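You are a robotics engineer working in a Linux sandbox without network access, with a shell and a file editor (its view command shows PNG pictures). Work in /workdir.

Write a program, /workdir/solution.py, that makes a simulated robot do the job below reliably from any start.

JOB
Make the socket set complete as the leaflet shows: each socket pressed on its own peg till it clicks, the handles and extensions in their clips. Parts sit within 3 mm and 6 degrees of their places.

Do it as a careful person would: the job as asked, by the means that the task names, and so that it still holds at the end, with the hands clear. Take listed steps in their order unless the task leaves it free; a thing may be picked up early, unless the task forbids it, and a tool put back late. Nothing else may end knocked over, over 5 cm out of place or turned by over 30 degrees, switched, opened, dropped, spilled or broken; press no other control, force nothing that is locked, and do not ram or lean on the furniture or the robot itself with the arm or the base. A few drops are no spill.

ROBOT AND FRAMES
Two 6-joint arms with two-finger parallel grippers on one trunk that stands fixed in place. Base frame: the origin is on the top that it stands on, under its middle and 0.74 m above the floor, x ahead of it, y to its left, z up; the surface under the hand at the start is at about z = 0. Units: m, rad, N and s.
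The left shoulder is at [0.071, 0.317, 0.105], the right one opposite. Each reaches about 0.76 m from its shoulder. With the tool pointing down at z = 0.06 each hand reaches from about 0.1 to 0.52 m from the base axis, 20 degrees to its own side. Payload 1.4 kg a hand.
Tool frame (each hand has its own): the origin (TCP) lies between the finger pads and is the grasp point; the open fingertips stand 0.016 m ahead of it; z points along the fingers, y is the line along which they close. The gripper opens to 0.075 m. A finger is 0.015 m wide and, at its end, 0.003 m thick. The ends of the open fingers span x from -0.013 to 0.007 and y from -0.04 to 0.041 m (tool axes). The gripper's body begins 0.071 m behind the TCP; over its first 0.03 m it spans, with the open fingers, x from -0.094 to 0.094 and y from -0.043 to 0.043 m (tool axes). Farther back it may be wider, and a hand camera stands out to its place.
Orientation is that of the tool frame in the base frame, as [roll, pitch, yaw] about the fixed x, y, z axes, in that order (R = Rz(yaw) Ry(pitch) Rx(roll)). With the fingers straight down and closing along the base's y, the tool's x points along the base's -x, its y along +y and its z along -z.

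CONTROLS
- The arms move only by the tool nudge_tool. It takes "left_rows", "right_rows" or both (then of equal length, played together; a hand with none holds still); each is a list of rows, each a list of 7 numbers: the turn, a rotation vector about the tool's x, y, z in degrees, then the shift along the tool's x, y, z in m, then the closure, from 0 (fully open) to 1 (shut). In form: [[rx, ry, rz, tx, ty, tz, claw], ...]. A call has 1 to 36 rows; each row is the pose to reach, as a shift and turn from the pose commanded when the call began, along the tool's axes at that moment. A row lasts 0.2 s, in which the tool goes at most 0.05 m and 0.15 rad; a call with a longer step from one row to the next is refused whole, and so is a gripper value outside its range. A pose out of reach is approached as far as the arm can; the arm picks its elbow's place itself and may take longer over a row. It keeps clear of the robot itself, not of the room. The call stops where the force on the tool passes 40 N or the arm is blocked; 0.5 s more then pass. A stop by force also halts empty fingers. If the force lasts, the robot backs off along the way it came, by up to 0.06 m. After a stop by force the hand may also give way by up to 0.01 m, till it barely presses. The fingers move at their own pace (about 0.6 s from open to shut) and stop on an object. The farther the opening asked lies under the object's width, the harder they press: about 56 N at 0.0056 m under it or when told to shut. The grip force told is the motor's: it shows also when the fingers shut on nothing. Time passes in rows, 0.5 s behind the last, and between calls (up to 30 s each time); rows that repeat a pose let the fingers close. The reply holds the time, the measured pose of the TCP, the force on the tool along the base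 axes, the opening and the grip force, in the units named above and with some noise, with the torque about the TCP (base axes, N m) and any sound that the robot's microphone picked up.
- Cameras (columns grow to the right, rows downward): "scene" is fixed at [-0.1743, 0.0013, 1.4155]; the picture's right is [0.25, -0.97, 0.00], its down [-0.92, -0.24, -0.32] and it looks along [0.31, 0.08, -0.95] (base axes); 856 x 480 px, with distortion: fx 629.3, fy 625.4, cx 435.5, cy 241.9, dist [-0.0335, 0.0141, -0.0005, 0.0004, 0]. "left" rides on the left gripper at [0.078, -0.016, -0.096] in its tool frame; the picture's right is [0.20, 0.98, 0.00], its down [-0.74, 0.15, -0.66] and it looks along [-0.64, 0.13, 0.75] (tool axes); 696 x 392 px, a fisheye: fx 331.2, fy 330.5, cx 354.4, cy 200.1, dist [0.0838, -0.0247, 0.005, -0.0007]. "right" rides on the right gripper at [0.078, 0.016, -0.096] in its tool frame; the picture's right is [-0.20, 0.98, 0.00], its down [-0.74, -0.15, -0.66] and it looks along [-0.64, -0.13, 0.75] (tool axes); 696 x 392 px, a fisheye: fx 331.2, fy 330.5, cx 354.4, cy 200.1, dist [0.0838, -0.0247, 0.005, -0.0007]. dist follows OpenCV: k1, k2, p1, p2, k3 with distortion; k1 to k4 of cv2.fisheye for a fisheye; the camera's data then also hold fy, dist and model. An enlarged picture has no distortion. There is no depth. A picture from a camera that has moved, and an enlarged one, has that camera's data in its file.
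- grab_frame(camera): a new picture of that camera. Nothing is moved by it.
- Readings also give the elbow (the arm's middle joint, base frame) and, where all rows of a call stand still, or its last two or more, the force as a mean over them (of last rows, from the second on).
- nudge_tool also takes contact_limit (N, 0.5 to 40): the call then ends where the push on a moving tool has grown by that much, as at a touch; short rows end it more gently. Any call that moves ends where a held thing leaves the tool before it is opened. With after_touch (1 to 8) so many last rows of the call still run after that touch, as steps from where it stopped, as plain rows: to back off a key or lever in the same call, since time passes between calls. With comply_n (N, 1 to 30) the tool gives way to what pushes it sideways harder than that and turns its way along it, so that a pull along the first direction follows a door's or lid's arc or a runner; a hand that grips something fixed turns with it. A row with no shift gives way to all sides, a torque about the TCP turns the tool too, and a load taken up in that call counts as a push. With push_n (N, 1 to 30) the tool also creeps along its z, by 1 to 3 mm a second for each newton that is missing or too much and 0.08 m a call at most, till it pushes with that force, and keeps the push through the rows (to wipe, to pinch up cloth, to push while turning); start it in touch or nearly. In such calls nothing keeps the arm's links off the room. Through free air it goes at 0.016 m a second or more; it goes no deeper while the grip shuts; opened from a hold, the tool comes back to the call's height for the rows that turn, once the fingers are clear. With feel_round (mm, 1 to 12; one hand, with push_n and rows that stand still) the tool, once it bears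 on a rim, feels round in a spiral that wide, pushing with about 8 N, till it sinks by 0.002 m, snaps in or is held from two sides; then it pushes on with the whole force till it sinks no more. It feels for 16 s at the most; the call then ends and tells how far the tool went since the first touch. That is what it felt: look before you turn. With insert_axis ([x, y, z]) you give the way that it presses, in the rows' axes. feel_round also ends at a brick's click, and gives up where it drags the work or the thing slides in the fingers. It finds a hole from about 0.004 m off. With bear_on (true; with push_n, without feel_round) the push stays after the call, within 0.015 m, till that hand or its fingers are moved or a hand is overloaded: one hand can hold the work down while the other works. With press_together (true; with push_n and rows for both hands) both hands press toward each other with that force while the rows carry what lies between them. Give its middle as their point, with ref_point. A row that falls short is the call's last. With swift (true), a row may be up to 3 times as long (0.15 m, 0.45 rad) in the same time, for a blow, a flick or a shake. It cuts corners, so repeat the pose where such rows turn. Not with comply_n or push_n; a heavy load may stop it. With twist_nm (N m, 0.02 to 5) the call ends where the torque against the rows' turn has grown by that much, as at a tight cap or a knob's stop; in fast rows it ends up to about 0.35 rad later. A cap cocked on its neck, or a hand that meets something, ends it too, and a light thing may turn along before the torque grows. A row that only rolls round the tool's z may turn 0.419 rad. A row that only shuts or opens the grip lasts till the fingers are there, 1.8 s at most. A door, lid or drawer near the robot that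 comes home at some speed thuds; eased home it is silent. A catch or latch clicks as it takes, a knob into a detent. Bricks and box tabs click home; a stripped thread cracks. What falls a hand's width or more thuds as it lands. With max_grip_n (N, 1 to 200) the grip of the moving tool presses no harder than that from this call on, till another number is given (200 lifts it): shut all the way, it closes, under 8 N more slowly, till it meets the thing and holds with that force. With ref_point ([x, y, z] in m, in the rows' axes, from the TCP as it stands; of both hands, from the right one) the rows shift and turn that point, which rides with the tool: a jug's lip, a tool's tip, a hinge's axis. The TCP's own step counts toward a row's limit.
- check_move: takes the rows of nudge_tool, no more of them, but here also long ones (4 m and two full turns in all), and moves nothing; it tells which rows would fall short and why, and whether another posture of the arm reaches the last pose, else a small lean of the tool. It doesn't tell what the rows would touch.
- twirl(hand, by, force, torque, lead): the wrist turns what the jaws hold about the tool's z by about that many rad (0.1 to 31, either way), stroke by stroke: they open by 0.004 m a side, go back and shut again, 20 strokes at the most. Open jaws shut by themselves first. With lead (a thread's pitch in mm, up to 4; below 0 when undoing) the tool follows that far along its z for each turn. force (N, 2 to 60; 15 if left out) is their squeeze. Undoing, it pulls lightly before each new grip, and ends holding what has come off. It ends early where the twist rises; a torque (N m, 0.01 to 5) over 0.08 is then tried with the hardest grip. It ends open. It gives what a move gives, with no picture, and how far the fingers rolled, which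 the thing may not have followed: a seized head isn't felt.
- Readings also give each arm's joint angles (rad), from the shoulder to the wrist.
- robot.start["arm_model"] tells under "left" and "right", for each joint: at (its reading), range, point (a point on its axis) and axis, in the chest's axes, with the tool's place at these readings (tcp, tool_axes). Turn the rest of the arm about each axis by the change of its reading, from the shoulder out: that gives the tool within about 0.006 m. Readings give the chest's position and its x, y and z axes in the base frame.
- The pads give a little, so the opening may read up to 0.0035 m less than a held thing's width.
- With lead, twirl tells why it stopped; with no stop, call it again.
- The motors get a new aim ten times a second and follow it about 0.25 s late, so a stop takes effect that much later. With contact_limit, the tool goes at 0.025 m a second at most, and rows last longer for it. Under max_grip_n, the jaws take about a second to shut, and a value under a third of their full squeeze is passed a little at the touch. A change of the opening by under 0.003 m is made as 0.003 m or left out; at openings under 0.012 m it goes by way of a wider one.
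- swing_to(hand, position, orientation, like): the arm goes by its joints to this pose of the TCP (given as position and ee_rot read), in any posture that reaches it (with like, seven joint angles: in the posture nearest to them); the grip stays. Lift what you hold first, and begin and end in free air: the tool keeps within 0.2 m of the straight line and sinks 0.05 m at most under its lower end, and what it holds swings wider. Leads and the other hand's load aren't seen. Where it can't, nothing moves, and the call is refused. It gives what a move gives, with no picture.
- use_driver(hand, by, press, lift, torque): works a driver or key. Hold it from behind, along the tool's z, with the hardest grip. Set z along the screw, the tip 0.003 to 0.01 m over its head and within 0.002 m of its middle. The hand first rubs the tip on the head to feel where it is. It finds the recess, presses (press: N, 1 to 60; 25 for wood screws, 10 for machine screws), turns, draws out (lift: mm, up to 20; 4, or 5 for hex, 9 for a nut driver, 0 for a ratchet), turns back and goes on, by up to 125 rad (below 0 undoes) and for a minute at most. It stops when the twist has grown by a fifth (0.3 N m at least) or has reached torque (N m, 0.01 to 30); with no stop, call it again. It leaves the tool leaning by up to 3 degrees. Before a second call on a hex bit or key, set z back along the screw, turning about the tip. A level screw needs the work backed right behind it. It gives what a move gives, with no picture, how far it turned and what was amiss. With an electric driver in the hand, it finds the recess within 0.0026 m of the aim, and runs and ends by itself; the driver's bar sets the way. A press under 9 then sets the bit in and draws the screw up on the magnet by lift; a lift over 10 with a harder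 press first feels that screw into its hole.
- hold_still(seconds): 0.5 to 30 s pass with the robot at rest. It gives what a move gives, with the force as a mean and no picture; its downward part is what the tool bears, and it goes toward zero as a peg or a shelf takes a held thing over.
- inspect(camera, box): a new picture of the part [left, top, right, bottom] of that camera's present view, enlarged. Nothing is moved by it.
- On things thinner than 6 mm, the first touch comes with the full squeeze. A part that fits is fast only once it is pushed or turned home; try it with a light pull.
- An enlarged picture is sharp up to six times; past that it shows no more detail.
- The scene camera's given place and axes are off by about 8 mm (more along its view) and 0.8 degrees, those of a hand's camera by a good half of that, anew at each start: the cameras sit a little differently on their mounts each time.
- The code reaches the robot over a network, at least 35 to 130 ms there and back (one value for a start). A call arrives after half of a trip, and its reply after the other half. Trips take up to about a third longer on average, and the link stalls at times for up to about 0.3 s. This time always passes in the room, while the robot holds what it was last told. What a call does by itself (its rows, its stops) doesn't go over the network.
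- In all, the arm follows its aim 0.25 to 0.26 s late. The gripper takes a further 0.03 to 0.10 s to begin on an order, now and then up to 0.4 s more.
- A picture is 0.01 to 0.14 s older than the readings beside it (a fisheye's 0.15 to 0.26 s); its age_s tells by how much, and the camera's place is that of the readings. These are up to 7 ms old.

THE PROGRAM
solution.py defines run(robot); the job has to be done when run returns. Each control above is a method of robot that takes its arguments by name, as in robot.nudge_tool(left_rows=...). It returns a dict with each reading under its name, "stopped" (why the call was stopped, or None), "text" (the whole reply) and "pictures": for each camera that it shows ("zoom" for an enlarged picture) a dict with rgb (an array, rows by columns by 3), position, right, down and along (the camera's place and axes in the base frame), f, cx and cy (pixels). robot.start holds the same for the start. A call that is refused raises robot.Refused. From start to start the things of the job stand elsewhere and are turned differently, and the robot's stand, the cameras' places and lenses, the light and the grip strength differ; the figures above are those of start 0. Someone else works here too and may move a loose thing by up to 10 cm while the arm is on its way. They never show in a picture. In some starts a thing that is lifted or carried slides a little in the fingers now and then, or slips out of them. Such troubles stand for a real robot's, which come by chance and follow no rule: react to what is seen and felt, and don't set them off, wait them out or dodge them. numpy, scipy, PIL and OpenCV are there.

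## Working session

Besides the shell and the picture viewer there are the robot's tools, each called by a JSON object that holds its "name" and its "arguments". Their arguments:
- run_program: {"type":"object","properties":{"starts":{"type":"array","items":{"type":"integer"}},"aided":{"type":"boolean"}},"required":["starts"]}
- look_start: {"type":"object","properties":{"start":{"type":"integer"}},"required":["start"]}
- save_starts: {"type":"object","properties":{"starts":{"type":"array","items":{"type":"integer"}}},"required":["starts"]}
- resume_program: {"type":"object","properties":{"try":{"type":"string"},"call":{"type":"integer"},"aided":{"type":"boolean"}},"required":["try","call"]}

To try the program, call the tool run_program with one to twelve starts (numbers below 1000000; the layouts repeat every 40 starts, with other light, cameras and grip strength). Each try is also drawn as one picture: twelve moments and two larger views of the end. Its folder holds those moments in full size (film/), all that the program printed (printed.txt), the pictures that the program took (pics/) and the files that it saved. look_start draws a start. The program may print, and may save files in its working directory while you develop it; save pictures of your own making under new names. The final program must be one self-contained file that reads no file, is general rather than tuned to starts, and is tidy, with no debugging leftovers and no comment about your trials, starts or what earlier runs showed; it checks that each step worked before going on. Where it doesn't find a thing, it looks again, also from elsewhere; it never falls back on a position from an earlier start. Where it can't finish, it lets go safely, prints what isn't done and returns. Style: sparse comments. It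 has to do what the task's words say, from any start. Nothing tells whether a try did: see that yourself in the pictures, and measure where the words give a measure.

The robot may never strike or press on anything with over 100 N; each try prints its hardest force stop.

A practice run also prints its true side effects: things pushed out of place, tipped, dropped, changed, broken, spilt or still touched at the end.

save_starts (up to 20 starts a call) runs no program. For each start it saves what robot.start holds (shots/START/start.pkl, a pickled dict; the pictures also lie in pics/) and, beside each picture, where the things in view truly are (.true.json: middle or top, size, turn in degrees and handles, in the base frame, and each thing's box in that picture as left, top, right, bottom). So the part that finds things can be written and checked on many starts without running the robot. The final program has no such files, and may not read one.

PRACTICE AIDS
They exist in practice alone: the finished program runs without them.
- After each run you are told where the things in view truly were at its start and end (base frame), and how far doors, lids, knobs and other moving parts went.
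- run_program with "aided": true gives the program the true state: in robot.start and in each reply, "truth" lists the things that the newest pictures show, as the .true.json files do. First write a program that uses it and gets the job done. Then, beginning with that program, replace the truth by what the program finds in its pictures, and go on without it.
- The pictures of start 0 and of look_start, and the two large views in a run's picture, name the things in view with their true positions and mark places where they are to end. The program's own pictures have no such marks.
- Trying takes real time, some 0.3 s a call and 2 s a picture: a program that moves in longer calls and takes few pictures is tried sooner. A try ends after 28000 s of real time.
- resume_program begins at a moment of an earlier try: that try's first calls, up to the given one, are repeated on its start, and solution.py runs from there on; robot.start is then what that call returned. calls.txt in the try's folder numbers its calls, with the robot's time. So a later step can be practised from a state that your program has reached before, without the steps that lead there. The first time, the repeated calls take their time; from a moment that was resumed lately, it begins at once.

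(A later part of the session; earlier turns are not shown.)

```bash
cd /workdir && cat src/a_geom.py src/b_model.py src/f_zstray.py
```

```text
"""Completes the socket set with both arms, guided by the hand cameras.

Poses are 4x4 matrices. Each arm is calibrated against the printed holder, so that both work in the holder's world.
"""
from contextlib import suppress
from dataclasses import dataclass
from functools import cache

import cv2
import numpy as np
from scipy.optimize import least_squares
from scipy.spatial.transform import Rotation

MM = 1e-3
DEG = np.pi / 180
X, Y, Z = np.eye(3)
inv = np.linalg.inv
norm = np.linalg.norm


class Trouble(Exception):
    """A step did not work; the part in hand, if any, is still to be dealt with."""


# ---------------------------------------------------------------- poses and kinematics

def shift(p):
    p = np.asarray(p, float)
    T = np.zeros(p.shape[:-1] + (4, 4)) + np.eye(4)
    T[..., :3, 3] = p
    return T


def turn(v):
    v = np.asarray(v, float)
    T = shift(0 * v)
    T[..., :3, :3] = Rotation.from_rotvec(v.reshape(-1, 3)).as_matrix().reshape(v.shape + (3,))
    return T


def about(axis, angle):
    return turn(np.multiply.outer(angle, axis))


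def untwist(v):
    return shift(v[..., :3]) @ turn(v[..., 3:])


def twist(T):
    v = Rotation.from_matrix(T[..., :3, :3].reshape(-1, 3, 3)).as_rotvec()
    return np.concatenate([T[..., :3, 3], v.reshape(T.shape[:-2] + (3,))], -1)


def apply(T, points):
    return np.asarray(points, float) @ T[..., :3, :3].swapaxes(-1, -2) + T[..., None, :3, 3]


def at(T, point):
    return (T[..., :3, :3] @ np.asarray(point, float)[..., None])[..., 0] + T[..., :3, 3]


def unit(v):
    return v / (norm(v, axis=-1, keepdims=True) + 1e-12)


def grid(*axes):
    return np.stack(np.meshgrid(*axes, indexing='ij'), -1).reshape(-1, len(axes))


def downward(p, yaw, tilt):
    """Tool pose at p with the fingers down, tilted towards the heading yaw."""
    return shift(p) @ about(Z, yaw) @ about(Y, np.pi - tilt)


LINKS = np.array([[0, 0, 0], [0.02, 0, 0], [0, 0, 0.264], [-0.06, 0, 0.245], [0, 0, 0.074], [0, 0, 0]])
AXES = (Z, Y, Y, Y, X, Z)
WRIST_TO_TCP = np.array([0.044, 0, 0.1663])
LOWEST = np.array([-2.583, -1.536, 0.44, -1.536, -1.536, -2.059])
HIGHEST = np.array([2.583, 2.059, 3.054, 1.536, 1.536, 2.059])


def joint_frames(q):
    frames = [np.eye(4)]
    for j in range(6):
        frames.append(frames[-1] @ shift(LINKS[j]) @ about(AXES[j], q[..., j]))
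    return frames[1:] + [frames[-1] @ shift(WRIST_TO_TCP)]


def forward(q):
    return joint_frames(q)[-1]


def inverse(T):
    """Joint angles for tool poses in the arm's own frame; beyond their range where out of reach."""
    wrist = at(T, -WRIST_TO_TCP)
    q1 = np.arctan2(wrist[..., 1], wrist[..., 0])
    M = about(Z, -q1) @ T
    pitch = np.arctan2(M[..., 0, 2], M[..., 2, 2]) % (2 * np.pi)
    x = norm(wrist[..., :2], axis=-1) - LINKS[1, 0] - LINKS[4, 2] * np.sin(pitch)
    z = wrist[..., 2] - LINKS[4, 2] * np.cos(pitch)
    upper, fore = norm(LINKS[2:4], axis=1)
    cosine = (x * x + z * z - upper ** 2 - fore ** 2) / (2 * upper * fore)
    bend = np.arccos(np.clip(cosine, -1, 1))
    q2 = np.arctan2(x, z) - np.arctan2(fore * np.sin(bend), upper + fore * np.cos(bend))
    q3 = bend + np.arctan2(-LINKS[3, 0], LINKS[3, 2])
    q5 = -np.arcsin(np.clip(M[..., 1, 2], -1, 1))
    return np.stack([q1, q2, q3, pitch - q2 - q3, q5, np.arctan2(M[..., 1, 0], M[..., 1, 1])], -1)


def joint_room(q):
    return np.minimum(q - LOWEST, HIGHEST - q).min(-1)


# ---------------------------------------------------------------- the set

COLOURS = dict(red=(190, 45, 40), orange=(215, 120, 40), yellow=(210, 180, 60), green=(55, 140, 70),
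               teal=(55, 160, 155), blue=(45, 90, 175), purple=(115, 70, 155), pink=(205, 130, 155),
               brown=(115, 72, 45), white=(205, 208, 205), black=(28, 28, 28), grey=(115, 122, 128),
               plate=(62, 65, 66), steel=(165, 172, 178), rim=(35, 65, 115), table=(135, 95, 85))
# How the parts' surfaces look, from deep shade to full light.
SHADES = dict(red=[(42, 2, 1), (115, 8, 3), (205, 55, 45)], orange=[(72, 32, 1), (160, 72, 3), (220, 120, 40)],
              yellow=[(62, 46, 1), (155, 120, 4), (210, 180, 65)], green=[(8, 42, 17), (20, 100, 40), (55, 145, 70)],
              teal=[(10, 42, 42), (24, 100, 100), (55, 165, 160)], blue=[(4, 20, 48), (10, 48, 112), (45, 92, 180)],
              purple=[(32, 15, 36), (68, 34, 78), (115, 70, 155)], pink=[(88, 45, 58), (160, 86, 112), (210, 135, 160)],
              brown=[(30, 13, 3), (72, 33, 9), (100, 55, 22)], white=[(96, 91, 88), (150, 146, 142), (225, 225, 222)],
              grey=[(42, 42, 44), (70, 71, 75), (108, 113, 118)], black=[(2, 2, 2), (19, 13, 12), (40, 39, 39)],
              plate=[(28, 29, 30), (42, 43, 44), (50, 52, 53)], rim=[(12, 25, 55), (45, 80, 140)], table=[(60, 34, 27), (125, 75, 63), (165, 120, 110)],
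              bar=[(120, 122, 125), (175, 178, 180)], clip=[(35, 36, 38), (80, 83, 87)], drive=[(18, 18, 18), (70, 70, 70)],
              steel=[(92, 94, 98), (150, 155, 160), (255, 255, 255)],
              metal=[(14, 15, 16), (60, 65, 70), (140, 145, 150), (255, 255, 255)],
              red_grip=[(55, 3, 2), (150, 15, 10), (205, 60, 52), (180, 72, 64), (135, 42, 37), (105, 22, 21)],
              yellow_grip=[(80, 60, 2), (165, 130, 5), (218, 182, 65), (200, 175, 110), (150, 122, 48)])
HOLDER_HALF = np.array([185, 112]) * MM
PLATE = 12 * MM
RIM_TOP, RIM_WIDTH = 16 * MM, 3.7 * MM
PEG_RADIUS = 6 * MM
PEG_TOP = 25 * MM
TALLEST = 80 * MM
LEAFLET_SIZE = np.array([0.42, 0.297])
LEAFLET_LEAN = 60 * DEG
LYING = about(Y, np.pi / 2) @ about(Z, np.pi)


@dataclass(eq=False)
class Part:
    """A solid of revolution about its own z axis, as (from, to, radius, colour) sections."""
    name: str
    sections: list
    home: np.ndarray
    pose: np.ndarray = None
    seated: bool = False
    stray: bool = False  # not resting on the table in its ordinary way
    roll: float = 0.0  # about its axis, which only matters for the ratchet
    last_seen: np.ndarray = None

    @property
    def length(self):
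        return self.sections[-1][1]

    @property
    def radius(self):
        return max(section[2] for section in self.sections)

    @property
    def weights(self):
        return np.array([(z1 - z0) * np.pi * r * r * (1.5e4 if 'grip' in str(colour) else 5e4) for z0, z1, r, colour in self.sections])

    @property
    def weight(self):
        return self.weights.sum()

    @property
    def balance(self):
        return np.average([(z0 + z1) / 2 for z0, z1, *_ in self.sections], weights=self.weights)

    def radius_at(self, z):
        return next(r for _, z1, r, _ in self.sections if min(z, self.length) <= z1)

    @property
    def middle(self):
        return at(self.pose, Z * self.length / 2)

    @property
    def toppled(self):
        return self.pose[2, 2] < 0.7 if isinstance(self, Socket) else self.roll != 0

    def lose(self):
        self.last_seen, self.pose, self.seated, self.roll = self.middle, None, False, 0.0


class Socket(Part):
    def __init__(self, colour, size, u, v, deep=False):
        height = 66 if deep else 42 if size >= 24 else 38
        top = 0.665 * size + 1
        foot = min(max(top, 11), 15)
        body = 'black' if deep else 'steel'
        sections = [(0, 20, foot, body), (20, height - 14, top, body),
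                    (height - 14, height - 2.8, top + 0.12, colour), (height - 2.8, height, top, body)]
        super().__init__(f'{"deep " if deep else ""}{colour} socket', [(a * MM, b * MM, r * MM, c) for a, b, r, c in sections],
                         shift([u * MM, v * MM, PLATE]))
        self.colour, self.deep, self.top_radius = colour, deep, top * MM
        self.key = self.sections[2]
        self.stances = [np.eye(4), shift(Z * self.radius) @ LYING, shift(Z * self.length) @ about(X, np.pi)]
        self.rest, self.on_its_side, self.upside_down = self.stances
        self.datum, self.clearance = 0.0, 17 * MM
        self.mounts = [(self.home[:3, 3], np.array([PEG_RADIUS, PEG_TOP - PLATE]))]


class Tool(Part):
    """Borders are where its leading colour ends, as (direction, corners of the profile)."""

    def __init__(self, name, sections, home, pitch, clips, grips, borders):
        super().__init__(name, [(a * MM, b * MM, r * MM, c) for a, b, r, c in sections], shift(np.r_[home, 30.5] * MM) @ LYING)
        self.clips, self.grips = np.array(clips) * MM, np.array(grips) * MM
        self.borders = [(way, np.array(corners) * MM) for way, corners in borders]
        self.datum, self.clearance = self.clips.mean(), 14 * MM
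        self.key = self.sections[self.sections[0][3] == 'steel']
        self.rest = shift(Z * self.sections[0][2]) @ about(Y, pitch * DEG) @ LYING
        self.stances = [self.rest]
        self.mounts = [(at(self.home, Z * z) - Z * 7.5 * MM, np.array([4 * MM, self.radius_at(z) + 4.7 * MM, 12 * MM])) for z in self.clips]
        self.mounts += [(at(self.home, Z * z) - Z * 10.5 * MM, np.array([1.5, 8, 8]) * MM) for z in (-3.3 * MM, self.length + 3.3 * MM)]

    def sloped(self, slopes):
        """Motions that raise one end of the tool while it still bears on the other end's clip."""
        pivots = shift(np.outer(np.where(slopes > 0, *self.clips), Z))
        return pivots @ about(Y, slopes) @ inv(pivots)


class Ratchet(Tool):
    """Its drive square stands up from the head."""
    drive, drive_width = np.array([17, 0, 212]) * MM, 12.7 * MM


def make_parts():
    """All parts in the leaflet's order, with their homes in the holder's frame."""
    back_row = zip(('red', 'orange', 'yellow', 'green', 'teal', 'blue', 'purple', 'pink'),
                   (32, 30, 27, 24, 22, 19, 17, 15), (-150.6, -96.75, -46.15, 0.45, 43.7, 83.7, 120.3, 154.4))
    front_row = zip(('brown', 'white', 'black', 'grey', 'red', 'yellow', 'green', 'blue'),
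                    (14, 13, 12, 10, 21, 19, 17, 13), (np.arange(8) - 3.5) * 43.33)
    return ([Socket(colour, size, u, 78) for colour, size, u in back_row]
            + [Socket(colour, size, u, 14, deep=u > 0) for colour, size, u in front_row]
            + [Tool('short extension', [(0, 20, 11, 'steel'), (20, 76, 8, 'steel'), (76, 90, 6.4, 'steel')],
                    (78.9, -38), 3.0, (27.5, 61), (42, 44, 46), [(-1, [(0, 10.5)]), (1, [(90, 6.4)])]),
               Ratchet('ratchet handle', [(0, 98, 12.7, 'red_grip'), (98, 194, 7.5, 'steel'), (194, 230, 18, None)],
                       (-170.3, -38), 0.7, (30, 170), (122,), [(1, [(93, 11.8), (98.3, 8)])]),
               Tool('spinner handle', [(0, 80, 13, 'yellow_grip'), (80, 146, 8, 'steel'), (146, 160, 6.4, 'steel')],
                    (7.8, -84), 0.0, (25, 124.5), (62,), [(1, [(77, 13), (84, 8)])]),
               Tool('long extension', [(0, 20, 11, 'steel'), (20, 146, 8, 'steel'), (146, 160, 6.4, 'steel')],
                    (-168.2, -84), 1.7, (35, 125), (54, 64, 94, 106), [(-1, [(0, 10.5)]), (1, [(160, 6.4)])])])


# ---------------------------------------------------------------- a dropped part, in any pose

SHEEN = 35


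def scenery(world, without):
    """The known things as (colour, points of a convex piece): first what lies flat, then what stands up."""
    holder = world.holder
    flat = [('table', piece) for piece in tiles(shift(Y * holder[1, 3]), *TABLE, [0])]
    flat += [('rim', piece) for piece in tiles(holder, -HOLDER_HALF, HOLDER_HALF, [0, RIM_TOP])]
    flat += [('plate', piece) for piece in tiles(holder, RIM_WIDTH - HOLDER_HALF, HOLDER_HALF - RIM_WIDTH, [RIM_TOP])]
    flat += [(None, piece) for lean in (0, LEAFLET_LEAN)
             for piece in tiles(world.leaflet @ about(X, lean), LEAFLET_SIZE * [-0.51, 0], LEAFLET_SIZE * [0.51, 0.7], [0])]
    flat += [('bar' if colour == 'steel' else colour, apply(holder, grid([u0 * MM, u1 * MM], np.array([v - width / 2, v + width / 2]) * MM, [PLATE])))
             for u0, u1, v, width, colour in PRINTED_BARS]
    flat += [('bar', apply(holder @ shift(np.r_[PRINTED_DISC[:2], 0] * MM), cylinder(PRINTED_DISC[2] * MM, [PLATE])))]
    flat += [(None, apply(shift(arm.base[:3, 3] * [1, 1, 0]), grid([-0.048, 0.048], [-0.113, 0.113], [0]))) for arm in world.arms]
    standing = [(None, column + cylinder(0.058, [0, 0.1])) for column in world.columns]
    for part in world.parts:
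        home = world.home(part)
        if isinstance(part, Socket):
            ring = max(part.top_radius, 11 * MM) + 0.7 * MM
            flat += [('steel', apply(home, grid([-9 * MM, 9 * MM], -ring - np.array([4, 13]) * MM, [0]))),
                     (part.colour, apply(home, cylinder(ring + 1.5 * MM, [0]))), ('plate', apply(home, cylinder(ring - 1.5 * MM, [0])))]
            standing += [(part.colour, apply(home, cylinder(PEG_RADIUS, [0, PEG_TOP - PLATE])))] * (not part.seated)
        else:
            standing += [('clip', apply(holder, middle + half * grid(*[[-1, 1]] * 3))) for middle, half in part.mounts]
        if part is not without and part.pose is not None:
            standing += part_solids(part, part.pose)
    return flat, standing


def account_for(view, flat, standing):
    """Notes for each pixel how far off the nearest known thing is, and how well the known things explain its colour."""
    names = [None, *SHADES]
    labels = np.zeros(view.codes.shape, np.uint8)
    view.depth = np.full(view.codes.shape, 9, np.float32)
    distances = [norm(points.mean(0) - view.eye) for _, points in standing]
    for distance, (colour, points) in [(9, piece) for piece in flat] + sorted(zip(distances, standing), key=lambda item: -item[0]):
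        for polygon in outlines(view, [points]):
            cv2.fillConvexPoly(labels, polygon, names.index('metal' if colour == 'steel' else colour))
            cv2.fillConvexPoly(view.depth, polygon, distance)
    view.explained = np.zeros(view.codes.shape, np.float32)
    for label in np.unique(labels):
        near = cv2.dilate(np.uint8(labels == label), np.ones((5, 5), np.uint8))
        view.explained = np.fmax(view.explained, near * (likeness(names[label], SHEEN)[view.codes] if label else 1))
    view.explained = cv2.morphologyEx(view.explained, cv2.MORPH_CLOSE, np.ones((3, 3), np.uint8))


def skin(part):
    """Samples of the side that faces x and of both ends, as points, normals, areas and colours."""
    samples = []
    for z0, z1, r, colour in part.sections:
        count = int((z1 - z0) / (part.length / 14 + 3 * MM)) + 1
        for point in on_side([-70, -36, 0, 36, 70], r, z0 + (np.arange(count) + 0.5) * (z1 - z0) / count):
            samples.append((point, point * [1, 1, 0] / r, 0.63 * r * (z1 - z0) / count, 'metal' if (z0, colour) == (0, 'black') else colour or 'steel'))
    for way, z, (_, _, r, colour) in ((-1, 0, part.sections[0]), (1, part.length, part.sections[-1])):
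        samples += [(point, way * Z, 0.5 * r * r, colour or 'steel') for point in on_side(range(0, 360, 60), 0.75 * r, [z])]
    return [np.array(column) for column in zip(*samples)]


def evidence(part, poses, views):
    """How much that is otherwise unexplained the part accounts for at each pose, and how much of it is seen there."""
    points, normals, areas, colours = skin(part)
    total, seen = np.zeros((2, len(poses)))
    middles = at(poses, Z * part.length / 2)
    for view in views:
        near = nearness(view, middles) * view.inside(view.project(middles), -60)
        k = np.flatnonzero(near)
        eyes = ((view.eye - middles[k])[:, None] @ poses[k, :3, :3])[:, 0]
        frames = poses[k] @ about(Z, np.arctan2(eyes[:, 1], eyes[:, 0]))
        places, outward = apply(frames, points), normals @ frames[:, :3, :3].swapaxes(1, 2)
        distance = norm(view.eye - places, axis=-1)
        sight = (view.eye - places) / distance[..., None]
        facing = (sight * outward).sum(-1)
        x, y = np.moveaxis(np.clip(view.project(places) + 0.5, 0, view.size - 1).astype(int), -1, 0)
        codes, like = view.codes[y, x], np.zeros(x.shape)
        for colour in set(colours):
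            like[:, colours == colour] = likeness('metal' if colour == 'steel' else colour, SHEEN)[codes[:, colours == colour]]
        # Steel mirrors its surroundings, except where it mirrors the sky.
        sure = np.where(colours == 'steel', np.clip(2 * (2 * facing * outward[..., 2] - sight[..., 2]) + 0.5, 0, 1), 1)
        weight = near[k, None] * np.maximum(facing, 0) * areas * (codes >= 0) * (distance < view.depth[y, x])
        total[k] += np.nansum(weight * (like * (1 - view.explained[y, x]) - sure * (0.5 * (1 - like) + 0.1 * (colours == 'steel'))), 1)
        seen[k] += weight.sum(1)
    return total, seen


def grounded(world, part, poses):
    """The poses, moved to rest on the table, or to lie at most a little above the holder's plate."""
    heights, radii = np.array([(z, r) for z0, z1, r, _ in part.sections for z in (z0, z1)]).T
    rings = apply(poses, np.outer(heights, Z))
    outside = (abs(apply(inv(world.holder), rings)[..., :2]) - HOLDER_HALF).max(-1)
    gap = (rings[..., 2] - radii * norm(poses[:, None, :2, 2], axis=-1) - PLATE * (outside < 0)).min(1)
    return raised(poses, np.clip(gap, 0, 0.05 * (outside.min(1) < 0)) - gap)


def refine(world, part, poses, views, rng, spreads, free=1.0):
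    """Breeds the best pose from the given ones."""
    centre = shift(Z * part.length / 2)
    for spread in spreads:
        best = poses[np.argsort(-evidence(part, poses, views)[0])[:int(8 + 15000 * spread)]]
        middles = np.repeat(best, 12, 0) @ centre
        moves = rng.normal(0, spread, (len(middles), 6)) * free * np.repeat([1, 2 / part.length], 3)
        middles[:, :3, :3] = turn(moves[:, 3:])[:, :3, :3] @ middles[:, :3, :3]
        poses = np.vstack([best, grounded(world, part, shift(moves[:, :3]) @ middles @ inv(centre))])
    return poses[evidence(part, poses, views)[0].argmax()]


def seek(world, part, views, spots, rng):
    """The likeliest pose of the part above the spots, as (score, pose)."""
    things = scenery(world, part)
    points = (spots[:, None] + np.outer([0.012, 0.024, 0.036, 0.048, 0.06], Z)).reshape(-1, 3)
    strange, count = np.zeros((2, len(points)))
    for view in views:
        account_for(view, *things)
        x, y = np.clip(view.project(points) + 0.5, 0, view.size - 1).astype(int).T
        like = np.max([likeness(colour, SHEEN)[view.codes] for colour in ('metal', part.key[3])], 0)
        weight = nearness(view, points) * (view.codes[y, x] >= 0) * (norm(points - view.eye, axis=1) < view.depth[y, x])
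        strange += weight * cv2.blur(np.nan_to_num(like) * (1 - view.explained), (7, 7))[y, x]
        count += weight
    seeds = points[rng.choice(np.argsort(-strange / (count + 1))[:300], 9000)]
    yaw, pitch, along = rng.uniform([-np.pi, -1, 0.15], [np.pi, 1, 0.85], (len(seeds), 3)).T
    pitch = np.pi / 2 + pitch * (np.pi / 2 if isinstance(part, Socket) else 0.4)
    poses = shift(seeds) @ about(Z, yaw) @ about(Y, pitch) @ shift(-np.outer(along, Z * part.length))
    centre = shift(Z * part.length / 2)
    pose = refine(world, part, grounded(world, part, poses), views, rng, np.geomspace(6 * MM, 1.5 * MM, 7))
    turns = np.array([0 * X, 2 * X, X, -X, Y, -Y][:6 if isinstance(part, Socket) else 2]) * np.pi / 2
    poses = np.array([refine(world, part, start[None], views, rng, np.geomspace(3 * MM, 0.5 * MM, 10))
                      for start in grounded(world, part, pose @ centre @ turn(turns) @ inv(centre))])
    odds = np.where(poses[:, 2, 2] < -0.7, 0.8, 1)
    if isinstance(part, Tool):
        slides, slopes = grid(np.arange(-20, 21, 2) * MM, np.arange(-12, 13, 2) * DEG).T
        in_clips = world.home(part) @ part.sloped(slopes) @ shift(np.outer(slides, Z))
        poses, odds = np.vstack([poses, in_clips]), np.r_[odds, np.full(len(in_clips), 1.28)]
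    total, seen = evidence(part, poses, views)
    best = (total * odds).argmax()
    note('  seek', part.name, (100 * total / (seen + part.length * part.radius))[[best, *range(len(turns))]], at(poses[best], centre[:3, 3]) / MM, poses[best, :3, 2])
    return total[best] / (seen[best] + part.length * part.radius), poses[best]
```

```bash
cd /workdir && cat src/d_parts.py src/g_plan.py
```

```text
# ---------------------------------------------------------------- recognising parts

@cache
def likeness(colour, sheen=0):
    """How well each coded pixel value suits a surface; the last entry is for pixels that the hand covers."""
    cube = grid(*[np.arange(2, 256, 4)] * 3).astype(np.float32)
    shades = [*SHADES[colour], np.add(SHADES[colour][-1], sheen)]
    shades = np.linspace(shades[:-1], shades[1:], 10).reshape(-1, 3)
    miss = np.min([norm(cube - shade, axis=1) / (9 + 0.075 * norm(shade)) for shade in shades], 0)
    return np.append(1 / (1 + miss ** 4), np.nan).astype(np.float32)


def colour_codes(image):
    return np.clip(image / 4, 0, 63).astype(np.int32) @ np.int32([64 * 64, 64, 1])


def likeness_at(view, colour, points, behind=False):
    """Likeness of the pixels that show the points. Behind a part, only those count that show no other known thing."""
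    x, y = np.moveaxis(np.clip(view.project(points) + 0.5, 0, view.size - 1).astype(int), -1, 0)
    return likeness(colour)[(view.backdrop if behind else view.codes)[y, x]]


def on_side(angles, radius, heights):
    a, z = grid(np.multiply(angles, DEG), heights).T
    return np.c_[radius * np.cos(a), radius * np.sin(a), z]


def features(part):
    """Patches as (colour, points in it, points around it, is an end face), with x towards the eye."""
    found, upright = [], isinstance(part, Socket)
    for k, (z0, z1, r, colour) in enumerate(part.sections):
        if colour is None or z1 - z0 < 9 * MM or (upright and colour == 'steel'):
            continue
        heights = np.linspace(z0 + 3 * MM, z1 - 3 * MM, int((z1 - z0) / 0.016) + 2)
        ends = [z for j, z in ((k - 1, z0 - 4 * MM), (k + 1, z1 + 4 * MM))
                if not 0 <= j < len(part.sections) or part.sections[j][3] not in (colour, None)]
        around = np.vstack([on_side([-90, 90], r + 3.5 * MM, heights), on_side([-30, 0, 30], r, ends)])
        found.append((colour, on_side(np.linspace(-1, 1, 4) * (32 if colour == 'steel' else 50), r, heights), around, False))
    if upright:
        r, z = part.top_radius, [part.length]
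        found.append(('metal', on_side(range(0, 360, 36), 0.9 * r - 0.8 * MM, z),
                      on_side(range(80, 281, 40), r + 3 * MM, z), True))
    return found


def nearness(view, points):
    return np.clip((0.46 - norm(view.eye - points, axis=-1)) / 0.25, 0, 1)


def agreement(part, poses, views, strict=True):
    """How well the views show the part at each pose, from 0 to 1. If strict, a patch out of sight counts against it."""
    patches = features(part)
    middles = at(poses, Z * part.length / 2)
    sums, weights = np.zeros((2, len(patches), len(poses)))
    for view in views:
        weight = nearness(view, middles) * view.inside(view.project(middles), -40)
        k = np.flatnonzero(weight)
        if not len(k):
            continue
        sight = unit(view.eye - middles[k])
        along = (sight * poses[k, :3, 2]).sum(1)
        facing = ((sight + Z)[:, None] @ poses[k, :3, :3])[:, 0]
        frames = poses[k] @ about(Z, np.arctan2(facing[:, 1], facing[:, 0]))
        for j, (colour, within, around, end) in enumerate(patches):
            a, b = likeness_at(view, colour, apply(frames, within)), likeness_at(view, colour, apply(frames, around), behind=end)
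            seen = np.isfinite(a).mean(1)
            w = weight[k] * seen ** 2 * np.clip(2 * (abs(along) if end else np.sqrt(1 - along ** 2)) - 0.3, 0, 1)
            sums[j, k] += w * (np.nansum(a, 1) / (seen * len(within) + 1e-6) - np.nansum(b, 1) / (np.isfinite(b).sum(1) + 1e-6))
            weights[j, k] += w
    shares = np.ones_like(weights) if strict else np.minimum(weights, 0.5) ** 2 + 1e-9
    return np.exp(np.average(np.log(np.maximum(sums / (weights + 0.15), 0.02)), 0, shares))


def presence(colour, centres, radius, views):
    """How much the views show the colour at the near side of upright cylinders."""
    sums, weights = np.zeros((2, len(centres)))
    for view in views:
        weight = nearness(view, centres)
        k = np.flatnonzero(weight)
        value = likeness_at(view, colour, centres[k] + radius * unit((view.eye - centres[k]) * [1, 1, 0]))
        sums[k] += weight[k] * np.nan_to_num(value)
        weights[k] += weight[k] * np.isfinite(value)
    return sums / (weights + 0.3)


def locate(part, views, spots):
    """The likeliest pose in which the part rests on the spots in its ordinary way, as (score, pose)."""
    z0, z1, radius, colour = part.key
    count = 60 if isinstance(part, Tool) else 1
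    key = at(part.rest, Z * (z0 + z1) / 2)
    spun = about(Z, np.arange(count) * 2 * np.pi / count) @ shift(-key * [1, 1, 0]) @ part.rest
    centres = spots + Z * key[2]
    value = presence(colour, centres, radius * (count == 1), views)
    likely = np.argsort(-value)[:max(1, (value > 0.25).sum())]
    around = centres[likely, None] + on_side(range(0, 360, 60), radius + 0.015, [0])
    value = value[likely] - presence(colour, around.reshape(-1, 3), 0, views).reshape(-1, 6).mean(1)
    likely = likely[np.argsort(-value)[:min(30000 // count, 1500)]]
    poses = (shift(spots[likely])[:, None] @ spun).reshape(-1, 4, 4)
    scores = agreement(part, poses, views)
    middles = at(poses, Z * part.length / 2)
    found = []
    for _ in range(2):
        best = scores.argmax()
        found.append(polish(part, poses[best], views))
        scores[(norm(middles - middles[best], axis=1) < 0.022) & (poses[:, :3, 2] @ poses[best, :3, 2] > 0)] = 0
    return max(found, key=lambda item: item[0])


def polish(part, pose, views, strict=True):
    """Slides and turns the part on its surface to where it agrees best, as (score, pose)."""
    for step in (2.5 * MM, 1.2 * MM, 0.6 * MM):
        k = np.arange(-2, 3) * step
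        moves = grid(k, k, [0], [0], [0], k[::2] / part.length if isinstance(part, Tool) else [0])
        pivot = shift(at(pose, Z * part.length / 2))
        poses = pivot @ untwist(moves) @ inv(pivot) @ pose
        scores = agreement(part, poses, views, strict)
        pose = poses[scores.argmax()]
    return scores.max(), pose


def slide_along(part, pose, view):
    """Slides a lying tool along its axis to where its borders show, as (score, pose)."""
    eye = at(inv(pose), view.eye)
    facing = np.arctan2(eye[1], eye[0] + 0.5 * norm(eye[:2])) / DEG
    moves = np.arange(-14, 14, 0.25) * MM
    poses = pose @ shift(np.outer(moves, Z))
    score, total = 0 * moves, 0.1
    for way, corners in part.borders:
        z, r = max(corners, key=lambda c: way * (c[0] - eye[2]) / (norm(eye[:2]) - c[1]))
        within, beyond = (likeness_at(view, part.key[3], apply(poses, on_side(
            facing + np.linspace(-20, 20, 5), r, z + side * way * np.arange(0.25, 5, 0.25) * MM))) for side in (-1, 1))
        seen = np.isfinite(within + beyond)
        weight = seen[abs(moves) < 5 * MM].mean() ** 2 * unit(eye - Z * z)[0] ** 4
        score += weight * np.nansum(within - beyond, 1) / np.maximum(seen.sum(1), 0.4 * seen.shape[1])
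        total += weight
    return score.max() / total, poses[score.argmax()]


def drive_roll(ratchet, views):
    """Whether the ratchet lies upright or on either side, told by where its dark drive square shows."""
    rolls = np.array([0, -100, 100]) * DEG
    poses = shift(np.outer(rolls != 0, Z * 7 * MM)) @ ratchet.pose @ about(Z, rolls)
    centres = apply(poses, ratchet.drive + grid([0], *[np.arange(-4, 5, 2) * MM] * 2))
    points = centres[:, :, None] + grid(*[[-3 * MM, 3 * MM]] * 3)
    dark = presence('drive', points.reshape(-1, 3), 0, views).reshape(points.shape[:3]).mean(2).max(1)
    return rolls[np.argmax(dark + 0.1 * (rolls == 0))]


def shaft_slope(part, home, view):
    """The angle by which a tool's shaft rises from its clips, found as the one along which its shading runs most evenly."""
    z0, z1, radius, _ = part.sections[1]
    eye = at(inv(home), view.eye)
    around = np.arctan2(eye[1], eye[0]) + np.arcsin(np.linspace(-0.95, 0.6, 24) * np.sign(eye[1]))
    points = on_side(around / DEG, radius, np.linspace(z0 + 7 * MM, z1 - 5 * MM, 40))
    slopes = np.arange(-12, 12.1, 0.25) * DEG
    pixels = view.project(apply(home @ part.sloped(slopes), points))
    shading = np.diff(sample(view.smooth(0.6).mean(2), pixels).reshape(len(slopes), 24, 40), axis=1)
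    return slopes[(abs(shading.mean(2)).sum(1) / (abs(shading).mean(2).sum(1) + 1e-6)).argmax()]


def part_edges(part, pose, view):
    """The part's outlines and colour borders as the view shows them, each with the colour just inside it."""
    eye = at(inv(pose), view.eye)
    facing, across = np.arctan2(eye[1], eye[0]) / DEG, np.hypot(eye[0], eye[1])
    pieces = []

    def add(points, along, outward, colour):
        pieces.append((points, *np.broadcast_arrays(along, outward, points)[:2], np.full(len(points), colour, object)))

    for k, (z0, z1, r, colour) in enumerate(part.sections):
        limb = np.arccos(min(r / across, 1)) / DEG
        plain = colour in ('steel', None) or (colour == 'black' and part.key[3] != 'black')
        arc = facing + np.linspace(-0.85, 0.85, 25) * limb
        if not plain or z1 - z0 > 9 * MM:
            sides = on_side([facing - limb, facing + limb], r, np.linspace(z0 + 2 * MM, z1 - 2 * MM, int((z1 - z0) / 0.002)))
            add(sides, Z, sides * [1, 1, 0], None if plain else colour)
        for z, way in ((z0, -1), (z1, 1)):
            if not plain or (k, way) == (0, -1):
                ring = on_side(arc, r - 0.7 * MM * (z == 0), [z])
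                add(ring, np.cross(Z, ring), way * Z, None if plain else colour)
    if eye[2] > part.length and isinstance(part, Socket):
        ring = on_side(facing + np.linspace(105, 255, 30), part.top_radius - 0.9 * MM, [part.length])
        add(ring, np.cross(Z, ring), ring * [1, 1, 0], None if part.deep else 'steel')
    points, *rest = [np.concatenate(column) for column in zip(*pieces)]
    rays = points[:, None] + unit(eye - points)[:, None] * np.geomspace(2 * MM, 0.06, 14)[:, None]
    hidden = np.any([(rays[..., 2] > z0) & (rays[..., 2] < z1) & (norm(rays[..., :2], axis=2) < r - 0.5 * MM)
                     for z0, z1, r, _ in part.sections], (0, 2))
    *geometry, colours = [column[~hidden] for column in (points, *rest)]

    def judge(profile):
        strength = norm(profile[:, 2:] - profile[:, :-2], axis=2)
        codes = np.pad(colour_codes(profile), ((0, 0), (4, 4)), 'edge')
        likely = np.full(strength.shape, 0.6)
        for colour in set(colours) - {None}:
            like = likeness(colour)[codes[colours == colour]]
            likely[colours == colour] = like[:, :-10] * (1 - 0.8 * like[:, 10:])
        return strength, strength * likely / 2

    return *geometry, judge


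def fit_part(part, view, start, frame, spread):
    per_mm = view.lens['f'] * MM / norm(view.eye - frame[:3, 3])
    return fit_edges(view, lambda T: part_edges(part, T, view), start, frame, np.array(spread),
                     np.round(np.array([4, 2.5, 1.2, 0.6, 0.5]) * per_mm + 1), view.codes < 0, blur=0.6 + 0.08 * per_mm)


# ---------------------------------------------------------------- grasps

TIP = 16 * MM
HOVER = 40 * MM
TAKING_SPARE, LEAVING_SPARE = 13 * MM, 7 * MM
TIGHT = -10  # merits below this are of grasps that may brush something
HOVER_EYE = np.array([0.078, 0, -0.136])


def raised(T, height):
    return shift(np.multiply.outer(height, Z)) @ T


def hovering(arm, T, height=HOVER):
    """The tool's pose so high above T. Fingers that point at the arm's own foot also draw back from it."""
    back = -T[..., :3, 2] * [1, 1, 0]
    inward = (back * unit((T - arm.base)[..., :3, 3] * [1, 1, 0])).sum(-1, keepdims=True)
    return shift(np.asarray(height)[..., None] * (Z + back * np.clip((inward - 0.42) / 0.1, 0, 1))) @ T


@dataclass
class Grasp:
    hold: np.ndarray  # the part's pose in the tool's frame
    width: float
    cost: float


def crosswise(along, flip, tilt, roll, beyond):
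    """The hand's pose across a tool, with the fingertips so far beyond its axis."""
    return (about(Z, roll) @ shift(Z * along) @ about(Y, -np.pi / 2) @ about(Z, flip)
            @ shift(Z * beyond) @ about(Y, -tilt) @ shift(-Z * TIP))


def tool_grasps(part, rolls, anywhere=False):
    """Grasps across a tool at its usual grips, from which the camera sees its borders, or anywhere near its balance."""
    grips = np.r_[part.grips, part.balance + np.arange(-40, 41, 10) * MM] if anywhere else part.grips
    grips = [z for z in grips if any(z0 + 5 * MM < z < z1 - 5 * MM and colour for z0, z1, _, colour in part.sections)]
    found = []
    for along, flip, tilt, roll, depth in grid(grips, [0, np.pi], np.array([0, 15, 28]) * DEG, np.multiply(rolls, DEG), [5.5 * MM, 11 * MM]):
        radius = part.radius_at(along)
        beyond = min(at(part.rest, Z * along)[2] - 6 * MM * tilt - abs(roll) * (radius + 6 * MM) - 0.5 * MM, depth)
        tool = crosswise(along, flip, tilt, roll, beyond)
        sights = unit(apply(inv(tool), [Z * corners[0, 0] for _, corners in part.borders]) - HOVER_EYE)
        steepness = ((1 - (sights @ tool[2, :3]) ** 2) ** 2 * (sights[:, 0] < -0.2)).max()
        cost = 100 * abs(along - part.balance) if anywhere else 5 * (1 - steepness)
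        found.append(Grasp(inv(tool), 2 * radius, 12 * abs(roll) + 3 * abs(tilt - 10 * DEG) + (depth < 6 * MM) + cost))
    return found


def socket_grasps(part, leans):
    """Grasps at the given angles between the fingers and the way from the socket's top to its foot."""
    narrow = part.top_radius < part.sections[0][2] and not part.deep
    found = []
    for lean in np.multiply(leans, DEG):
        if abs(np.sin(lean)) > 0.85:
            places = [10 * MM] if narrow else np.arange(max(part.balance, 30 * MM) - 10 * MM * part.deep, part.length - 7 * MM, 10 * MM)
            offsets = [(along, 0, depth, 300 * (8 * MM - depth)) for along, depth in grid(places, [4 * MM, 8 * MM])]
        else:
            along = 12 * MM if abs(lean) > 2 else part.length - (13 if narrow else 17) * MM
            offsets = [(along, -6 * MM * min(np.sin(lean), 0), 0, 4 * abs(np.arctan(np.tan(lean)) - 15 * DEG))]
        for along, aside, depth, cost in offsets:
            tool = shift(Z * along) @ about(Y, np.pi - lean) @ shift([aside, 0, depth - TIP])
            found.append(Grasp(inv(tool), 2 * part.radius_at(along), cost))
    return found


def present_stance(part, anyhow=False):
    """The part's present way of resting on the table, and the grasps for moving it so."""
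    if isinstance(part, Tool):
        return part.rest, tool_grasps(part, [0, -12, 12, -30, 30], True) if anyhow or part.stray else tool_grasps(part, [0, -12, 12])
    if not part.toppled:
        return part.rest, socket_grasps(part, [-45, -36, -24, -12, 0, 10, 20, 30, 40])
    if part.pose[2, 2] < -0.7:
        return part.upside_down, socket_grasps(part, [-170, -160, 170])
    return part.on_its_side, socket_grasps(part, [-140, -115, -90, -65, -45, 45, 65, 90, 115, 140])


def next_stance(part):
    """The way of resting that rights a toppled part by one step, and the grasps for turning it so."""
    if isinstance(part, Ratchet):
        way = np.sign(part.roll)
        return raised(part.rest, 9 * MM) @ about(Z, -way * 78 * DEG), tool_grasps(part, way * np.array([30, 36]))
    leans = np.array([-56, -50, -44, -38, -25, 25, 38, 44, 50, 56])
    if part.pose[2, 2] < -0.7:
        return part.on_its_side, socket_grasps(part, np.sign(leans) * 180 - leans)
    edge = shift(X * part.sections[0][2])
    return edge @ about(Y, 0.45 * np.arctan2(edge[0, 3], part.balance)) @ inv(edge), socket_grasps(part, leans)


def approaches(world, arm, part, pose, grasps, seating=False):
    """For each grasp, the merit and the pose of the best tool pose for the part at this place."""
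    spare = LEAVING_SPARE if seating else TAKING_SPARE
    spins = np.arange(36 if isinstance(part, Socket) else 1) * 10 * DEG
    tools = (pose @ about(Z, spins))[None] @ inv(np.array([grasp.hold for grasp in grasps]))[:, None]
    merits = np.full(tools.shape[:2], -np.inf)
    possible = (tools[..., 2, 2] < -0.5) & arm.reaches(raised(tools, -4 * MM)) & arm.reaches(hovering(arm, tools))
    widths = np.array([grasp.width for grasp in grasps])
    for width in set(widths[possible.any(1)]):
        chosen = possible & (widths == width)[:, None]
        q = arm.joints_for(hovering(arm, tools[chosen], [[0], [0.012], [0.025], [HOVER]]))
        slack = world.slack(arm, q.reshape(-1, 6), width + spare, without=[part]).reshape(4, -1).min(0)
        slack = np.minimum(slack, world.slack(arm, q[0], width - 2 * MM, without=[part]))
        if seating:
            pressing = q[0] + arm.yielding(q[0], at(inv(tools[chosen]), at(pose, Z * part.datum)), -18 * Z)
            slack = np.minimum(slack, guard_slack(arm, pressing, width, np.zeros((0, 4))))
        strain = (2 * abs(q[0, :, 4]) + 0.7 * q[0, :, 5] ** 2 + 10 * np.maximum(0.2 - joint_room(q).min(0), 0))
        merit = 6 + np.minimum(slack, 9 * MM) / MM - strain
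        merits[chosen] = np.select([slack > 1.5 * MM, slack > -4.5 * MM], [merit, 2 * (slack / MM + TIGHT) + merit], -np.inf)
    best = merits.argmax(1)
    return merits[np.arange(len(best)), best], tools[np.arange(len(best)), best]


def options(world, part, pose, grasps, seating=False):
    return {arm: approaches(world, arm, part, pose, grasps, seating) for arm in world.arms}


@dataclass
class Leg:
    """One carry of a part by one arm."""
    merit: float = -np.inf
    part: Part = None
    arm: Arm = None
    grasp: Grasp = None
    source: np.ndarray = None
    target: np.ndarray = None
    rest: np.ndarray = None  # the part's pose at the end, if that is not its home


def best_of(legs):
    return max([Leg(), *legs], key=lambda leg: leg.merit)


def best_leg(part, grasps, sources, targets, rest=None):
    legs = []
    for arm in sources:
        merits = np.minimum(sources[arm][0], targets[arm][0]) - [grasp.cost for grasp in grasps]
        k = merits.argmax()
        legs.append(Leg(merits[k], part, arm, grasps[k], sources[arm][1][k], targets[arm][1][k], rest))
    return best_of(legs)


def resting_places(world, part, stance, rng, count):
    """Free poses on the table where the part can be set down for a new grip."""
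    x, y, yaw = rng.uniform([0.13, -0.45, -np.pi], [0.45, 0.45, np.pi], (1500, 3)).T
    poses = shift(np.c_[x, y + world.table_middle[1], 0 * x]) @ about(Z, yaw) @ shift(
        -at(stance, Z * part.length / 2) * [1, 1, 0]) @ stance
    axis = apply(poses, np.outer(np.linspace(0, part.length, 6), Z))
    things = world.fixtures() + world.obstacles([part])[1:]
    room = np.min([thing.distance(axis).min(1) for thing in things], 0) - part.radius
    reach = np.array([norm(axis.mean(1) - arm.base[:3, 3], axis=1) for arm in world.arms])
    ends = [part.pose, world.home(part)][:1 + (not part.toppled)]
    needed = np.argmin([norm(at(T, Z * part.length / 2) - [arm.base[:3, 3] for arm in world.arms], axis=1) for T in ends], 1)
    awkward = abs(reach[needed] - 0.32).max(0) + np.maximum(0.06 - room, 0) * 2 + 0.04 * rng.random(len(x))
    awkward += 0.1 * norm(axis.mean(1) - world.holder[:3, 3], axis=1)
    return poses[room > 0.02][np.argsort(awkward[room > 0.02])[:count]]


def plan_shift(world, part, rng, worth, to_beat=-np.inf):
    """The best carry to a free place on the table; worth tells how good a place is to go on from."""
    for anyhow in (False, True):
        stance, grasps = present_stance(part, anyhow)
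        sources = options(world, part, part.pose, grasps)
        best, limit = Leg(), best_leg(part, grasps, sources, sources).merit
        if limit > 0:
            break
    if limit > to_beat:
        for tried, pose in enumerate(resting_places(world, part, stance, rng, 40)):
            leg = best_leg(part, grasps, sources, options(world, part, pose, grasps), pose)
            if leg.merit > best.merit:
                leg.merit = min(leg.merit, worth(pose))
                best = best_of([best, leg])
            if best.merit > min(limit, 10) - 0.25 * tried:
                break
    return best if best.merit > to_beat else Leg()


def plan_leg(world, part, rng, whim, good_enough):
    """The next carry: of the part to its goal, else to a better place to go on from, else of a neighbour out of its way."""
    if part.stray:
        stance, grasps = next_stance(part) if part.toppled else present_stance(part)
        goals = [(pose, options(world, part, pose, grasps)) for pose in resting_places(world, part, stance, rng, 24)]
    else:
        grasps = present_stance(part)[1]
        goals = [(None, options(world, part, world.home(part), grasps, seating=True))]
    for grasp in grasps:
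        grasp.cost += whim * rng.random()

    def onward(pose):
        sources = options(world, part, pose, grasps)
        return best_of(best_leg(part, grasps, sources, targets, rest) for rest, targets in goals)

    best = onward(part.pose)
    if best.merit < good_enough:
        best = best_of([best, plan_shift(world, part, rng, lambda pose: onward(pose).merit, best.merit + 3)])
    for neighbour in world.neighbours(part, 0.07):
        if best.merit < TIGHT:
            best = best_of([best, plan_shift(world, neighbour, rng, lambda pose: 100 * norm(pose[:3, 3] - part.middle), TIGHT)])
    return best
```

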